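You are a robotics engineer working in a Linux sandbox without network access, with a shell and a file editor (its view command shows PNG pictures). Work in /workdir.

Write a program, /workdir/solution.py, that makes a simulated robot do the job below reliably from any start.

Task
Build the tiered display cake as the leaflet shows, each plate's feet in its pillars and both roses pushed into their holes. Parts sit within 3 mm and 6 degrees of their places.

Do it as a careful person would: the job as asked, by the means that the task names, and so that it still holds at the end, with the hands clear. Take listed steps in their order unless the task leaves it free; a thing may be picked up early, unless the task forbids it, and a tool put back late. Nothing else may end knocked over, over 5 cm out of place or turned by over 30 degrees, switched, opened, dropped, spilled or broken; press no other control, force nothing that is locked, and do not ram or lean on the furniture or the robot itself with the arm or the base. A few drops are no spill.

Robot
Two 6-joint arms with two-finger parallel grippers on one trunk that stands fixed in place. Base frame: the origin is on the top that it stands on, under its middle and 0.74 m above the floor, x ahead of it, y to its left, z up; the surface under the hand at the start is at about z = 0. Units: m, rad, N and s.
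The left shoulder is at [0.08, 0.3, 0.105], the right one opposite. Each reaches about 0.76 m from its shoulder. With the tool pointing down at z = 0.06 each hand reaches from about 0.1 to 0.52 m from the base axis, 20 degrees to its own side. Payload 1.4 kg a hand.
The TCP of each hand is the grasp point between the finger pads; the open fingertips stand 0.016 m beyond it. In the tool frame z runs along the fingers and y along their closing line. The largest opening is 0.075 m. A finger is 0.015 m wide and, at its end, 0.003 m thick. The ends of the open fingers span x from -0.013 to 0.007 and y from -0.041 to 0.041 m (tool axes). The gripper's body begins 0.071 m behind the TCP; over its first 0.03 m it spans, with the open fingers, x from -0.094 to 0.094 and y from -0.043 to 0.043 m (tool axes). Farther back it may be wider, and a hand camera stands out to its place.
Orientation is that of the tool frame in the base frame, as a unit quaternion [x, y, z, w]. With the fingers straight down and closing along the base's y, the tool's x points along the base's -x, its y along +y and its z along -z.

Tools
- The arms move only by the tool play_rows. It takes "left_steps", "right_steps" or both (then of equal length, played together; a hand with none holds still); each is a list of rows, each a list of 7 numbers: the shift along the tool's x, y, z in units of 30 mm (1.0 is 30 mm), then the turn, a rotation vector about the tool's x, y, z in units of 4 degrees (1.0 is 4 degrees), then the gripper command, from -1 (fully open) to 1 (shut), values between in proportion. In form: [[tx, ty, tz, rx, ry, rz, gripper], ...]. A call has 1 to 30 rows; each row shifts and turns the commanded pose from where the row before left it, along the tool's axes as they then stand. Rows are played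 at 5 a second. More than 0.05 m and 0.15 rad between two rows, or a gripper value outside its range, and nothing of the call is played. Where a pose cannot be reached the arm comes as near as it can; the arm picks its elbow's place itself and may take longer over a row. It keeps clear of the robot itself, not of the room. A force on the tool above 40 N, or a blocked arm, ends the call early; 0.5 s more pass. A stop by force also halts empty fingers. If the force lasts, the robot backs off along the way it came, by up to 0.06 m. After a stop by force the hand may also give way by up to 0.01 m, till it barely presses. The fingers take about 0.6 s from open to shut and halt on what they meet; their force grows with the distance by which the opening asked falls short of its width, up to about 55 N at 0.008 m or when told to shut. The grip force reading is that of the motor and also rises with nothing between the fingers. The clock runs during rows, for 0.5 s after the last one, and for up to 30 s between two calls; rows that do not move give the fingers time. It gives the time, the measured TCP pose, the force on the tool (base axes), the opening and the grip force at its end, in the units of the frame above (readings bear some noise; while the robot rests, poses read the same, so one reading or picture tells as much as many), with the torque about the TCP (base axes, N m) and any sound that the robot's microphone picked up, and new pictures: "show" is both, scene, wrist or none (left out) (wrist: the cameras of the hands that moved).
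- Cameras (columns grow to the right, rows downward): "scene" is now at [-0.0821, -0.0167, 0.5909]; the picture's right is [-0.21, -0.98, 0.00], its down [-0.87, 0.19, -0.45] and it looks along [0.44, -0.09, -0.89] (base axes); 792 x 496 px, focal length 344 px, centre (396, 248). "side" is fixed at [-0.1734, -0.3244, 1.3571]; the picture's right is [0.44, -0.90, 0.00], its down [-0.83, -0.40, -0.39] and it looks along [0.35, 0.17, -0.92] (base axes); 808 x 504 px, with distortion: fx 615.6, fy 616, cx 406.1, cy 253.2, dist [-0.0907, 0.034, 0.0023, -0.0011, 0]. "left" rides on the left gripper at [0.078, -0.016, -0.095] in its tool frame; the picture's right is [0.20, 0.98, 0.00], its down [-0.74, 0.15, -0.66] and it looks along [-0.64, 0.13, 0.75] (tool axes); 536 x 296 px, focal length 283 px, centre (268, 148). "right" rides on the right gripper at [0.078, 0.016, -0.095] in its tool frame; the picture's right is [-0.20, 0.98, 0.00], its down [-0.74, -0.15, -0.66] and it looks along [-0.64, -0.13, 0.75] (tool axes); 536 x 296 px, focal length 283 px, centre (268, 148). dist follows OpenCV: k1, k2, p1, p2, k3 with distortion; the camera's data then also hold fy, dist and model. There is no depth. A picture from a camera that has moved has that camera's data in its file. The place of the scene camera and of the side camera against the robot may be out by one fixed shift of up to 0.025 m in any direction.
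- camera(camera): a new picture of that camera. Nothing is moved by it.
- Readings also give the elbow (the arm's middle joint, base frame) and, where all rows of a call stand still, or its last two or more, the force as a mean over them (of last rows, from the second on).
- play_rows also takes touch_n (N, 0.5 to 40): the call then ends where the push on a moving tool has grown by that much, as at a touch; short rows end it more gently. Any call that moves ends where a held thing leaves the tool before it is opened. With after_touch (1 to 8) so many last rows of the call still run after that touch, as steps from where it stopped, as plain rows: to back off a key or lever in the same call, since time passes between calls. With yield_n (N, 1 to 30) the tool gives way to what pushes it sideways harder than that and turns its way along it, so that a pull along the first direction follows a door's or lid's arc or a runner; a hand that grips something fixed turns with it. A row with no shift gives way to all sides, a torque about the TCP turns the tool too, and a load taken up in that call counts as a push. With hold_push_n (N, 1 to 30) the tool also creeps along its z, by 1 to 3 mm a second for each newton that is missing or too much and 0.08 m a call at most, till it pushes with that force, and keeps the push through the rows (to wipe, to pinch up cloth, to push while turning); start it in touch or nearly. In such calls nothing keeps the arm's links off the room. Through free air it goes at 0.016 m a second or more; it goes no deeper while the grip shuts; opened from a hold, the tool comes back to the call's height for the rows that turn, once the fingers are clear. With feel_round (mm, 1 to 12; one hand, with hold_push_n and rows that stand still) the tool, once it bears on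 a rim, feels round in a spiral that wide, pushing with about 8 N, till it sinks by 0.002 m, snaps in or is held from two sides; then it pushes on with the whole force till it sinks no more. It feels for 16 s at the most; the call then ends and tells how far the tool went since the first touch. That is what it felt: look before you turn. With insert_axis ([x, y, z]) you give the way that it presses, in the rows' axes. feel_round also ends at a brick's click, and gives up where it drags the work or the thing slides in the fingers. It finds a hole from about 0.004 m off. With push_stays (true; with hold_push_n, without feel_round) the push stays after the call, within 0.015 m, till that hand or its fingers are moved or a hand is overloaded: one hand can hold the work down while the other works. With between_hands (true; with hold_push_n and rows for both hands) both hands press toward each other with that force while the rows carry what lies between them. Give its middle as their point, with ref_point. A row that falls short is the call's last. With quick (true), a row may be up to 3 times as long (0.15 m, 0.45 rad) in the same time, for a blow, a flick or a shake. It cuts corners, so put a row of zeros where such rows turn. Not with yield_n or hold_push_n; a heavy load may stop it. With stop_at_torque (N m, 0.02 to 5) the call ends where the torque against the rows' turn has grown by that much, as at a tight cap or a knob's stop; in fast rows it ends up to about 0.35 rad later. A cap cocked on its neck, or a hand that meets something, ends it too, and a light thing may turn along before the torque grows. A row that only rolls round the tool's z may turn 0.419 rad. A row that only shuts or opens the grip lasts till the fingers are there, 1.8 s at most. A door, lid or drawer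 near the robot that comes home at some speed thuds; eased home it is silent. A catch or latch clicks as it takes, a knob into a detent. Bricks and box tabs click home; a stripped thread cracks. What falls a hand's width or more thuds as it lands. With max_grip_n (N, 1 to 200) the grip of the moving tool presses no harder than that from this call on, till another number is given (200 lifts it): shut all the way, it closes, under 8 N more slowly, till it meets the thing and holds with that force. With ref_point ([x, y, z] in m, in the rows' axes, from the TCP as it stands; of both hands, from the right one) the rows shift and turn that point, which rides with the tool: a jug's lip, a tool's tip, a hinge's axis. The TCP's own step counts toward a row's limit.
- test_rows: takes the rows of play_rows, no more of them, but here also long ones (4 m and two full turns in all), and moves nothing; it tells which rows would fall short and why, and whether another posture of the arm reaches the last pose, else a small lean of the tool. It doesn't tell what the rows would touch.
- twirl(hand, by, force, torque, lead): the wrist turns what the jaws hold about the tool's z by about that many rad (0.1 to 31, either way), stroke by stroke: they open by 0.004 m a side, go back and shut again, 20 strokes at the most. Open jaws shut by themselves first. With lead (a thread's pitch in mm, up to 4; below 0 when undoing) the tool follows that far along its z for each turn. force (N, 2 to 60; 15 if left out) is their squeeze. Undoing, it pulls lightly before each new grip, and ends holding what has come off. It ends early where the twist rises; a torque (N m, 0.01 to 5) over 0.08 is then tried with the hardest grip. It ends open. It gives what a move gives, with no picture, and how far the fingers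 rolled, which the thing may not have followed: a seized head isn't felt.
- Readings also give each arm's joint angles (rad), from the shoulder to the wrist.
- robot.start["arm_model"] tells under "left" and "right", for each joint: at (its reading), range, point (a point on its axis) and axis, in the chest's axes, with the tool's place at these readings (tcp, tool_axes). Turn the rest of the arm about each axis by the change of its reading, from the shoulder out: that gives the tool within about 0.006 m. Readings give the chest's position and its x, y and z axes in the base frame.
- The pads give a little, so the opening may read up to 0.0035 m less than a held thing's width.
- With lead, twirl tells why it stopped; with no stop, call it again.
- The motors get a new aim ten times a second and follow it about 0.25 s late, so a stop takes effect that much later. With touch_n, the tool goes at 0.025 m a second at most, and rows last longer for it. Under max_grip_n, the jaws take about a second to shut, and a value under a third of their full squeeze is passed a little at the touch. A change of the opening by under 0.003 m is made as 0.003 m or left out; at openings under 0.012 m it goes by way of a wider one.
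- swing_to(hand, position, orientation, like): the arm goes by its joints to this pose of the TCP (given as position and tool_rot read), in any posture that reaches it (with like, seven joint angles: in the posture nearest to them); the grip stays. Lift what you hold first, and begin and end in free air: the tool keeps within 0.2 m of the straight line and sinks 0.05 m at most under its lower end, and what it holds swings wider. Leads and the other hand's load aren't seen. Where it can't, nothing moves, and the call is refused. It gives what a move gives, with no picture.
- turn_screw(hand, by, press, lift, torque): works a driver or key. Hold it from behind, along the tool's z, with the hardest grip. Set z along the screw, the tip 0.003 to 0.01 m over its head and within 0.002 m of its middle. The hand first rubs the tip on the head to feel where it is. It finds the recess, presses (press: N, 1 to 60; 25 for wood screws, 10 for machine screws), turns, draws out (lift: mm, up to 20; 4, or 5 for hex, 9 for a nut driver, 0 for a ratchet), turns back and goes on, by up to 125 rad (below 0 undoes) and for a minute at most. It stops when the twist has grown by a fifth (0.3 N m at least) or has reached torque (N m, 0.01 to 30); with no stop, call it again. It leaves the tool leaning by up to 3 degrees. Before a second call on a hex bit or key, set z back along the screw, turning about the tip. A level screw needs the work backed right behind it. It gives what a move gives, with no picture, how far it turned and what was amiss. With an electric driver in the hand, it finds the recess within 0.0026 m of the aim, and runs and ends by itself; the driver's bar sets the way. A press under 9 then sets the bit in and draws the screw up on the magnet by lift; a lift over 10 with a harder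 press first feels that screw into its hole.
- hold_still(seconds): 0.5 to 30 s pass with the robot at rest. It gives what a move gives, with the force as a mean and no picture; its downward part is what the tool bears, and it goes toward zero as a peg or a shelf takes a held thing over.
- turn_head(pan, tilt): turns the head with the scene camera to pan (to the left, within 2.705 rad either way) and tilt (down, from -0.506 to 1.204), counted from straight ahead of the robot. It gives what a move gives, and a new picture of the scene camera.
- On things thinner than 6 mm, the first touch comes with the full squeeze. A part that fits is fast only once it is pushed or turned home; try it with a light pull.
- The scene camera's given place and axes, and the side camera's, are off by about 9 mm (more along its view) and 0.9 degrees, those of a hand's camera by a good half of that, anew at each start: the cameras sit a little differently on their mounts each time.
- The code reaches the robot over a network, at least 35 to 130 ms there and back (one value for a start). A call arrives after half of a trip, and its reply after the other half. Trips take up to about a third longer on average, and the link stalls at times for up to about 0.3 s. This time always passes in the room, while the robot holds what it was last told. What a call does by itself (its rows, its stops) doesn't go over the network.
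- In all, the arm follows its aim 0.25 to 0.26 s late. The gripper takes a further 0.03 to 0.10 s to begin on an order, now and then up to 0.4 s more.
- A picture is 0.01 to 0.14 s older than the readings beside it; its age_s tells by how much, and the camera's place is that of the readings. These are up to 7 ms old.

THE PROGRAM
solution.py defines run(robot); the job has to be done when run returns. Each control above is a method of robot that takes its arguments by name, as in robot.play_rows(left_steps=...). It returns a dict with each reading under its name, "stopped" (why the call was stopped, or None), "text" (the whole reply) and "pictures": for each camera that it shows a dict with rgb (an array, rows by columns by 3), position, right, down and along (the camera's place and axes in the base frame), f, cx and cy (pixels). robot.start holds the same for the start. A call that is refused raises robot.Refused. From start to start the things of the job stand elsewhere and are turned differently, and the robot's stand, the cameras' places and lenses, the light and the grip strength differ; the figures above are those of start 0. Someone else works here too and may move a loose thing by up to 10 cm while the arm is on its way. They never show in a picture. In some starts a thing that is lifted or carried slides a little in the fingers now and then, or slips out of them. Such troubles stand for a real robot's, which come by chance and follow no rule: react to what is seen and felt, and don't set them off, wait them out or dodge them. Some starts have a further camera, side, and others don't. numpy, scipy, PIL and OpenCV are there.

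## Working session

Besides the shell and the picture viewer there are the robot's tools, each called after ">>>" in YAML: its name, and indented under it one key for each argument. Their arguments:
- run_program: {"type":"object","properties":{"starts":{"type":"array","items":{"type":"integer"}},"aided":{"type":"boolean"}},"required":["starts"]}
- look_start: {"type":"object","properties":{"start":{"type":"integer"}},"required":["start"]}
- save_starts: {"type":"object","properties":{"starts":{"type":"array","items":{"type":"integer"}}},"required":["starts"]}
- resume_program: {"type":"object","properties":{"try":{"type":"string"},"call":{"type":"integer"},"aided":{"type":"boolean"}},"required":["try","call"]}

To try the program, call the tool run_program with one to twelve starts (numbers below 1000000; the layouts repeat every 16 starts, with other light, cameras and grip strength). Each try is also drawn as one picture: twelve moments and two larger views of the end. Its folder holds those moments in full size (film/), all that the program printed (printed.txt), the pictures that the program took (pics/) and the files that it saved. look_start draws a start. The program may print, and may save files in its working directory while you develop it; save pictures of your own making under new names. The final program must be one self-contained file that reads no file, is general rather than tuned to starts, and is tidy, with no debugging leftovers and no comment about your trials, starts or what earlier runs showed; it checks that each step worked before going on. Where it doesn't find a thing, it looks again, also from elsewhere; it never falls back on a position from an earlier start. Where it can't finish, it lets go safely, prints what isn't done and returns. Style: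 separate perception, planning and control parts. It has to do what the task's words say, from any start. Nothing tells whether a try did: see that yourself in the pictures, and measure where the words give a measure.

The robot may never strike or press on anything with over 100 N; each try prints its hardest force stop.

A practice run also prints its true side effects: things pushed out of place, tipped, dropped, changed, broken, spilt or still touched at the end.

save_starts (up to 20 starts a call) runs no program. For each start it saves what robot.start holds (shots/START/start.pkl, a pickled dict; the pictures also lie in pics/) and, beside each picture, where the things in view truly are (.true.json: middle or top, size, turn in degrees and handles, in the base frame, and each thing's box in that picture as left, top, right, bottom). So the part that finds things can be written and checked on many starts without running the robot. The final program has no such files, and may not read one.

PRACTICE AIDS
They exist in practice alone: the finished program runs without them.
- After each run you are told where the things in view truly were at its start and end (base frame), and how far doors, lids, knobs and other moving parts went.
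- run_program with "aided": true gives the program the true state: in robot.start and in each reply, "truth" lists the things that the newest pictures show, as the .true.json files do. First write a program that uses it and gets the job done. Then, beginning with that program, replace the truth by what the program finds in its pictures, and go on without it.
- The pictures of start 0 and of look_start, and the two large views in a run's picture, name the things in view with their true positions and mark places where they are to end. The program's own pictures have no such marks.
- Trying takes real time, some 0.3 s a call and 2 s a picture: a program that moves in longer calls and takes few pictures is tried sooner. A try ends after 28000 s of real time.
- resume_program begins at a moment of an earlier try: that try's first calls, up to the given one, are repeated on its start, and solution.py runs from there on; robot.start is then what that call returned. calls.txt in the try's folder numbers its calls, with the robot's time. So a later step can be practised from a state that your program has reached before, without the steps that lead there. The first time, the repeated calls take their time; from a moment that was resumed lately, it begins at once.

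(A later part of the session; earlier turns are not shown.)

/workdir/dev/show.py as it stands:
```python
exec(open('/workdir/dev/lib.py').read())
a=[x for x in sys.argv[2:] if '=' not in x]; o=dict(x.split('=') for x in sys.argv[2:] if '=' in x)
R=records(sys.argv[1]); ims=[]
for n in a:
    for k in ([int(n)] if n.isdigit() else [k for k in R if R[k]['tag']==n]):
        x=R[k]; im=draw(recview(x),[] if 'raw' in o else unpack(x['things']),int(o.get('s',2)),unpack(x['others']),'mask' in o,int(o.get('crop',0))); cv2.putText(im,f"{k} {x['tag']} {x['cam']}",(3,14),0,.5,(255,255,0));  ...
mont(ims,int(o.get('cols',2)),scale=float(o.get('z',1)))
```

```bash
cd /workdir; tail -n +20 runs/008_start10/log.txt | cut -c1-330
```

```text
c49 cal right 0.8992 0.8142 1.137  #20
c50 calibrated [ 1.0146 -0.6406 -0.2546 -0.8658  0.0437 -0.2535  0.4153 -0.8444 -0.6284 -0.6283  0.643  -0.6947 -1.1916  0.979   0.0373 -0.4014  0.6864  0.4003 -0.3418 -0.0498 -0.1951  0.5952  0.1271 -0.2562 -0.0776 -0.7064 -0.116
 -0.1159  0.3913  0.0413  0.1884 -0.8253  0.3727 -0.9083  1.2915  0.6515  0.3648 -0.2603 -0.5167] [ 0.3152 -0.053   0.    ] 
c52 tier < [ 0.2936 -0.3025  0.0632] tilt 0.0 az -71 s 0.46>  #21
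c52 tier < [ 0.4581 -0.309   0.0583] tilt 0.0 az -32 s 0.63>  #22
c54 stock [<red rose [0.1901 0.1683 0.0127] tilt 53.8 az -117 s 0.94> <pink rose [0.4394 0.17   0.0121] tilt 54.0 az -120 s 0.91> <tall pillar [0.1099 0.0611 0.0309] tilt 0.5 az 21 s 0.71> <tall pillar [0.4093 0.3758 0.0314] tilt 0.2 az 102 s 0.68> <short pillar [0.166  0.4324 0.0086] tilt 89.7 az -76 s 0.69> <tall pillar [0.254
c56 stock [<short pillar [0.3298 0.4107 0.0098] tilt 91.2 az 100 s 0.71> <tall pillar [0.4122 0.3801 0.0283] tilt 0.7 az 91 s 0.71>]  #24
c56 <tall pillar [0.4122 0.3801 0.0283] tilt 0.7 az 91 s 0.71> TRUE tall pillar [0.398, 0.38, 0.032] tilt 0 yaw -130.0 
c58 two <tall pillar [0.4116 0.3797 0.0327] tilt 0.7 az 68 s 0.58>  #25 #26
c58 [(-60, 3.6) (-50, 3.4) (-40, 3.1) (-30, 2.7) (-20, 2.6) (-10, 3.4) (10, 2.6) (20, 1.3) (30, 1.7) (40, 2.0) (50, 2.4) (60, 2.8)] 
c58 0.3797 Hold(height=np.float64(0.045000000000000005), diameter=np.float64(0.022), lean=np.float64(0.3490658503988659), pad=(0, 0, 0.007), on_top=True) 0.2216 
c62 hover <tall pillar [0.4119 0.3785 0.0317] tilt 0.9 az 86 s 0.62>  #27
c71 at [-0.0002  0.0001  0.0003 -0.0023  0.0027 -0.0018] 
c72 grip 0.0187 30.0 
c74 lifted <tall pillar [0.4066 0.3726 0.067 ] tilt 1.3 az 70 s 0.62> <tall pillar [0.4074 0.3738 0.0669] tilt 1.9 az 49 s 0.73> TRUE tall pillar [0.394, 0.375, 0.067] tilt 1 yaw -132.0 0.0187  #28
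c84 cake 0.9295 [ 0.0002 -0.0001 -0.0002 -0.0026  0.0006  0.0006] 
c84 cake 0.6005 [-0.0003  0.0007  0.0013  0.0038  0.0018  0.001 ] 
c84 held <tall pillar [ 0.2793 -0.0185  0.1178] tilt 0.5 az -162 s 0.39> [ 0.2795 -0.0184  0.0863] TRUE tall pillar [0.274, -0.015, 0.12] tilt 2 yaw 56.0 
c84 held <tall pillar [ 0.2781 -0.0176  0.121 ] tilt 1.4 az 115 s 0.34> [ 0.2784 -0.0183  0.0895] TRUE tall pillar [0.274, -0.015, 0.12] tilt 2 yaw 56.0 
c84 held <tall pillar [ 0.2793 -0.0177  0.1185] tilt 0.5 az 141 s 0.35> [ 0.2796 -0.0179  0.087 ] TRUE tall pillar [0.274, -0.015, 0.12] tilt 2 yaw 56.0  #29 #30
c93 push 0 [-1.1742  0.5983 12.8579] [-0.1166  0.2128  0.1683] [-0.12 -0.58  0.05] [ 0.02  0.04 -0.01] 0.0187 
c94 push 0 [-0.3661  0.195  11.9183] [-0.2393  0.1129  0.1527] [ 0.27 -0.88  0.8 ] [-0.01  0.03  0.06] 0.0187 
c95 push 0 [-0.7573  0.2677 10.9577] [-0.2606 -0.0114  0.1457] [ 0.68 -1.71  0.77] [0.   0.06 0.04] 0.0187 
c96 push 0 [-0.3651 -0.1455 10.3139] [-0.3864 -0.1097  0.1297] [-0.64  1.02 -0.26] [0.01 0.01 0.02] 0.0187 
c97 push 0 [-0.3709 -0.3494 10.1103] [-0.3876 -0.1091  0.1295] [-0.33  0.09  0.  ] [0.01 0.   0.05] 0.0187 
c98 push 2 [0.3775 0.0343 7.8543] [-0.174  -0.3631  0.0715] [-0.76  0.95 -0.2 ] [-0.03 -0.05  0.04] 0.0187 
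c99 push 2 [0.6105 0.1503 6.3596] [-0.1718 -0.3643  0.0719] [-0.4   0.29  0.39] [-0.04 -0.01  0.03] 0.0187 
c100 push 2 [0.6413 0.1629 4.3608] [-0.1718 -0.3643  0.0719] [-0.05  0.59  0.61] [-0.03  0.    0.07] 0.0187 
c101 push 2 [0.7719 0.0756 2.2612] [-0.1716 -0.3644  0.0719] [-0.25  0.38  0.27] [ 0.01 -0.02  0.06] 0.0187 
c102 push 2 [ 0.6999 -0.0144 -0.041 ] [-0.1729 -0.3637  0.0717] [ 0.09 -0.02  0.24] [-0.01 -0.03  0.03] 0.0187 
c103 push 2 [ 0.7062 -0.1125 -0.7426] [-0.1735 -0.3634  0.0716] [ 0.94 -0.53  2.98] [0.   0.05 0.02] 0.0187 
c104 push 2 [ 0.7062 -0.1125 -0.7426] [-0.1735 -0.3634  0.0716] [0.48 0.   2.18] [-0.01  0.08  0.02] 0.0187 
c105 push 4 [ 0.9267  0.1856 -0.934 ] [-0.1939 -0.3612  0.1831] [ 0.44 -0.98  4.93] [0.   0.03 0.  ] 0.0187 
c106 push 6 [ 0.8577  0.6303 -1.1413] [-0.2835 -0.2389  0.1574] [ 0.24 -0.28  6.16] [0.06 0.08 0.01] 0.0187 
c107 push 10 [ 0.1074  0.0842 -1.3455] [-0.1771 -0.3615  0.0711] [0.14 0.11 9.94] [0.01 0.14 0.05] 0.0187 
c108 push 14 [ 0.2332  0.494  -1.7136] [-0.3066 -0.3466  0.1615] [ 0.04  0.7  13.99] [0.   0.07 0.01] 0.0187 
c109 push 18 [ 0.2609  1.0137 -2.027 ] [-0.1713 -0.3645  0.0719] [-0.08  1.48 16.81] [-0.02  0.09  0.04] 0.0187 
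c110 push 22 [ 0.5351  1.8385 -3.5893] [ 0.0468 -0.2787  0.2211] [ 0.37  1.01 19.76] [0.   0.09 0.  ] 0.0187 
c111 push 22 [-0.0339  2.3603 -4.5445] [ 0.1717 -0.1799  0.2371] [ 0.6   0.54 20.94] [ 0.05 -0.03  0.04] 0.0187 
c112 push 22 [ 0.1688  2.2625 -4.6441] [ 0.1727 -0.1804  0.2372] [-0.39  0.78 22.32] [-0.04 -0.14  0.09] 0.0187 
c113 push 26 [-0.5425  3.2162 -7.8936] [ 0.6667 -0.0132  0.2004] [ 0.45  0.48 25.24] [-0.06 -0.15  0.07] 0.0187 
c114 push 26 [ 0.1641  3.1891 -8.5712] [ 0.3949 -0.2079  0.28  ] [-0.03  0.75 26.16] [-0.19 -0.25  0.06] 0.0187 
c115 push 26 [ 0.262   3.0115 -8.6525] [ 0.3091 -0.1989  0.1478] [ 0.57  0.51 26.8 ] [-0.09 -0.12  0.06] 0.0187 
c116 pushed TRUE tall pillar [0.273, -0.013, 0.083] tilt 0 yaw 147.0  #31
c117 pull 0 [ 3.1069 -0.3275 -1.3628] [-1.58  1.47  1.8 ] 
c118 pull -2 [ 3.6255 -0.1611 -1.2344] [-0.6   0.33  0.72] 
c119 pull -4 [ 4.2052 -0.5863 -0.7974] [-0.54 -0.62 -0.51] 
c124 done TRUE tall pillar [0.273, -0.013, 0.083] tilt 0 yaw 146.0  #32
c127 stock [<red rose [0.1877 0.1614 0.0274] tilt 54.1 az 176 s 0.69> <short pillar [0.212  0.2672 0.0072] tilt 93.5 az -85 s 0.80> <short pillar [0.2371 0.1443 0.0106] tilt 90.7 az -128 s 0.79> <short pillar [0.2529 0.0753 0.0078] tilt 90.8 az -141 s 0.55>]  #33
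c127 <red rose [0.1877 0.1614 0.0274] tilt 54.1 az 176 s 0.69> TRUE red sugar rose [0.175, 0.161, 0.019] tilt 0 yaw 126.0 
c129 two <red rose [0.1831 0.1616 0.0207] tilt 1.3 az 75 s 0.70>  #34 #35
c129 [(-40, 5.5) (-30, 6.7) (-20, 7.7) (-10, 9.1) (10, 9.9) (20, 9.3) (30, 9.1) (40, 8.3) (50, 6.9) (60, 5.3)] 
c129 4.845 Hold(height=0.011, diameter=0.033, lean=np.float64(-0.6981317007977318), pad=(-0.001, 0, 0.004), on_top=True) 0.182 
c131 !! play_rows None [left hand out of reach, approached as far as the arm can: row 23 (row 23: the arm would meet the robot's body; short by 0.009 m and 0.07 rad)] 
c132 !! play_rows None [left hand out of reach, approached as far as the arm can: row 1 (row 1: the arm would meet the robot's body; short by 0.005 m and 0.035 rad)] 
c133 !! play_rows None [left hand out of reach, approached as far as the arm can: row 1 (row 1: the arm would meet the robot's body; short by 0.005 m and 0.035 rad)] 
c134 !! play_rows None [left hand out of reach, approached as far as the arm can: row 1 (row 1: the arm would meet the robot's body; short by 0.005 m and 0.035 rad)] 
c135 !! play_rows None [left hand out of reach, approached as far as the arm can: row 1 (row 1: the arm would meet the robot's body; short by 0.004 m and 0.035 rad)] 
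c136 !! play_rows None [left hand out of reach, approached as far as the arm can: row 1 (row 1: the arm would meet the robot's body; short by 0.005 m and 0.035 rad)] 
c137 hover <red rose [0.1826 0.1597 0.0221] tilt 2.2 az 69 s 0.68>  #36
c138 !! play_rows None [left hand out of reach, approached as far as the arm can: row 8 (row 8: the arm would meet the robot's body; short by 0.006 m and 0.035 rad)] 
c139 !! play_rows None [left hand out of reach, approached as far as the arm can: row 1 (row 1: the arm would meet the robot's body; short by 0.005 m and 0.035 rad)] 
c139 at [-0.0081 -0.0526 -0.0619  0.159  -0.0578 -0.3036] 
c140 grip 0 0.0 
c141 !! play_rows None [left hand out of reach, approached as far as the arm can: row 9 (row 9: joint 4 at its end (1 is at the shoulder); short by 0.009 m and 0.035 rad)] 
c142 lifted <red rose [0.1915 0.1994 0.0742] tilt 10.0 az 79 s 0.68> <red rose [0.1925 0.1999 0.074 ] tilt 10.5 az 75 s 0.04> TRUE red sugar rose [0.175, 0.161, 0.019] tilt 0 yaw 126.0 0  #37
c147 cake 0.7237 [ 0.0011 -0.0041  0.0028  0.0019  0.0005  0.    ] 
c147 cake 0 [0. 0. 0. 0. 0. 0.] 
c147 held <red rose [0.4312 0.2013 0.207 ] tilt 19.0 az 86 s 0.05> [0.4307 0.1953 0.1895] TRUE leaflet [0.561, 0.204, 0.133] tilt 0 yaw -89.0 
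c147 held <red rose [0.4304 0.2013 0.2061] tilt 19.1 az 86 s 0.01> [0.43   0.1953 0.1887] TRUE leaflet [0.561, 0.204, 0.133] tilt 0 yaw -89.0 
c147 held <red rose [0.4305 0.2015 0.2065] tilt 19.1 az 87 s 0.01> [0.4302 0.1955 0.189 ] TRUE leaflet [0.561, 0.204, 0.133] tilt 0 yaw -89.0  #38 #39
c148 !! play_rows None [left hand out of reach, approached as far as the arm can: row 19 (row 19: joint 4 at its end (1 is at the shoulder); short by 0.008 m and 0.017 rad)] 
c152 !! play_rows None [left hand out of reach, approached as far as the arm can: row 2 (row 2: the arm would meet the other arm; short by 0.005 m and 0.017 rad)] 
c152 Traceback (most recent call last):
  File "solution.py", line 1380, in run
    try: _run(Counted(robot))
         ~~~~^^^^^^^^^^^^^^^^
  File "solution.py", line 1367, in run
    note('push',F,(arm.held.frame[:3,3]-seat[:3,3])*1e3,gap(s.tool,arm.tool)[3:]/DEG,arm.read('mean force')-f0,arm.read('moment')-m0,arm.width)
                                                                                     ~~~~~~~~^^^^^^^^^^^^^^
  File "solution.py", line 1023, in read
    return np.array(self.rig.reading[f"{self.hand}_{name}"])
                    ~~~~~~~~~~~~~~~~^^^^^^^^^^^^^^^^^^^^^^^
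KeyError: 'left_mean force'
 
c152 cpu 38.02 
```

```bash
cd /workdir; python3 dev/show.py 008_start10 21 22 24 26 27 28 29 30 31 34 35 36 s=3 crop=170 cols=4
```

```text
(no output)
```

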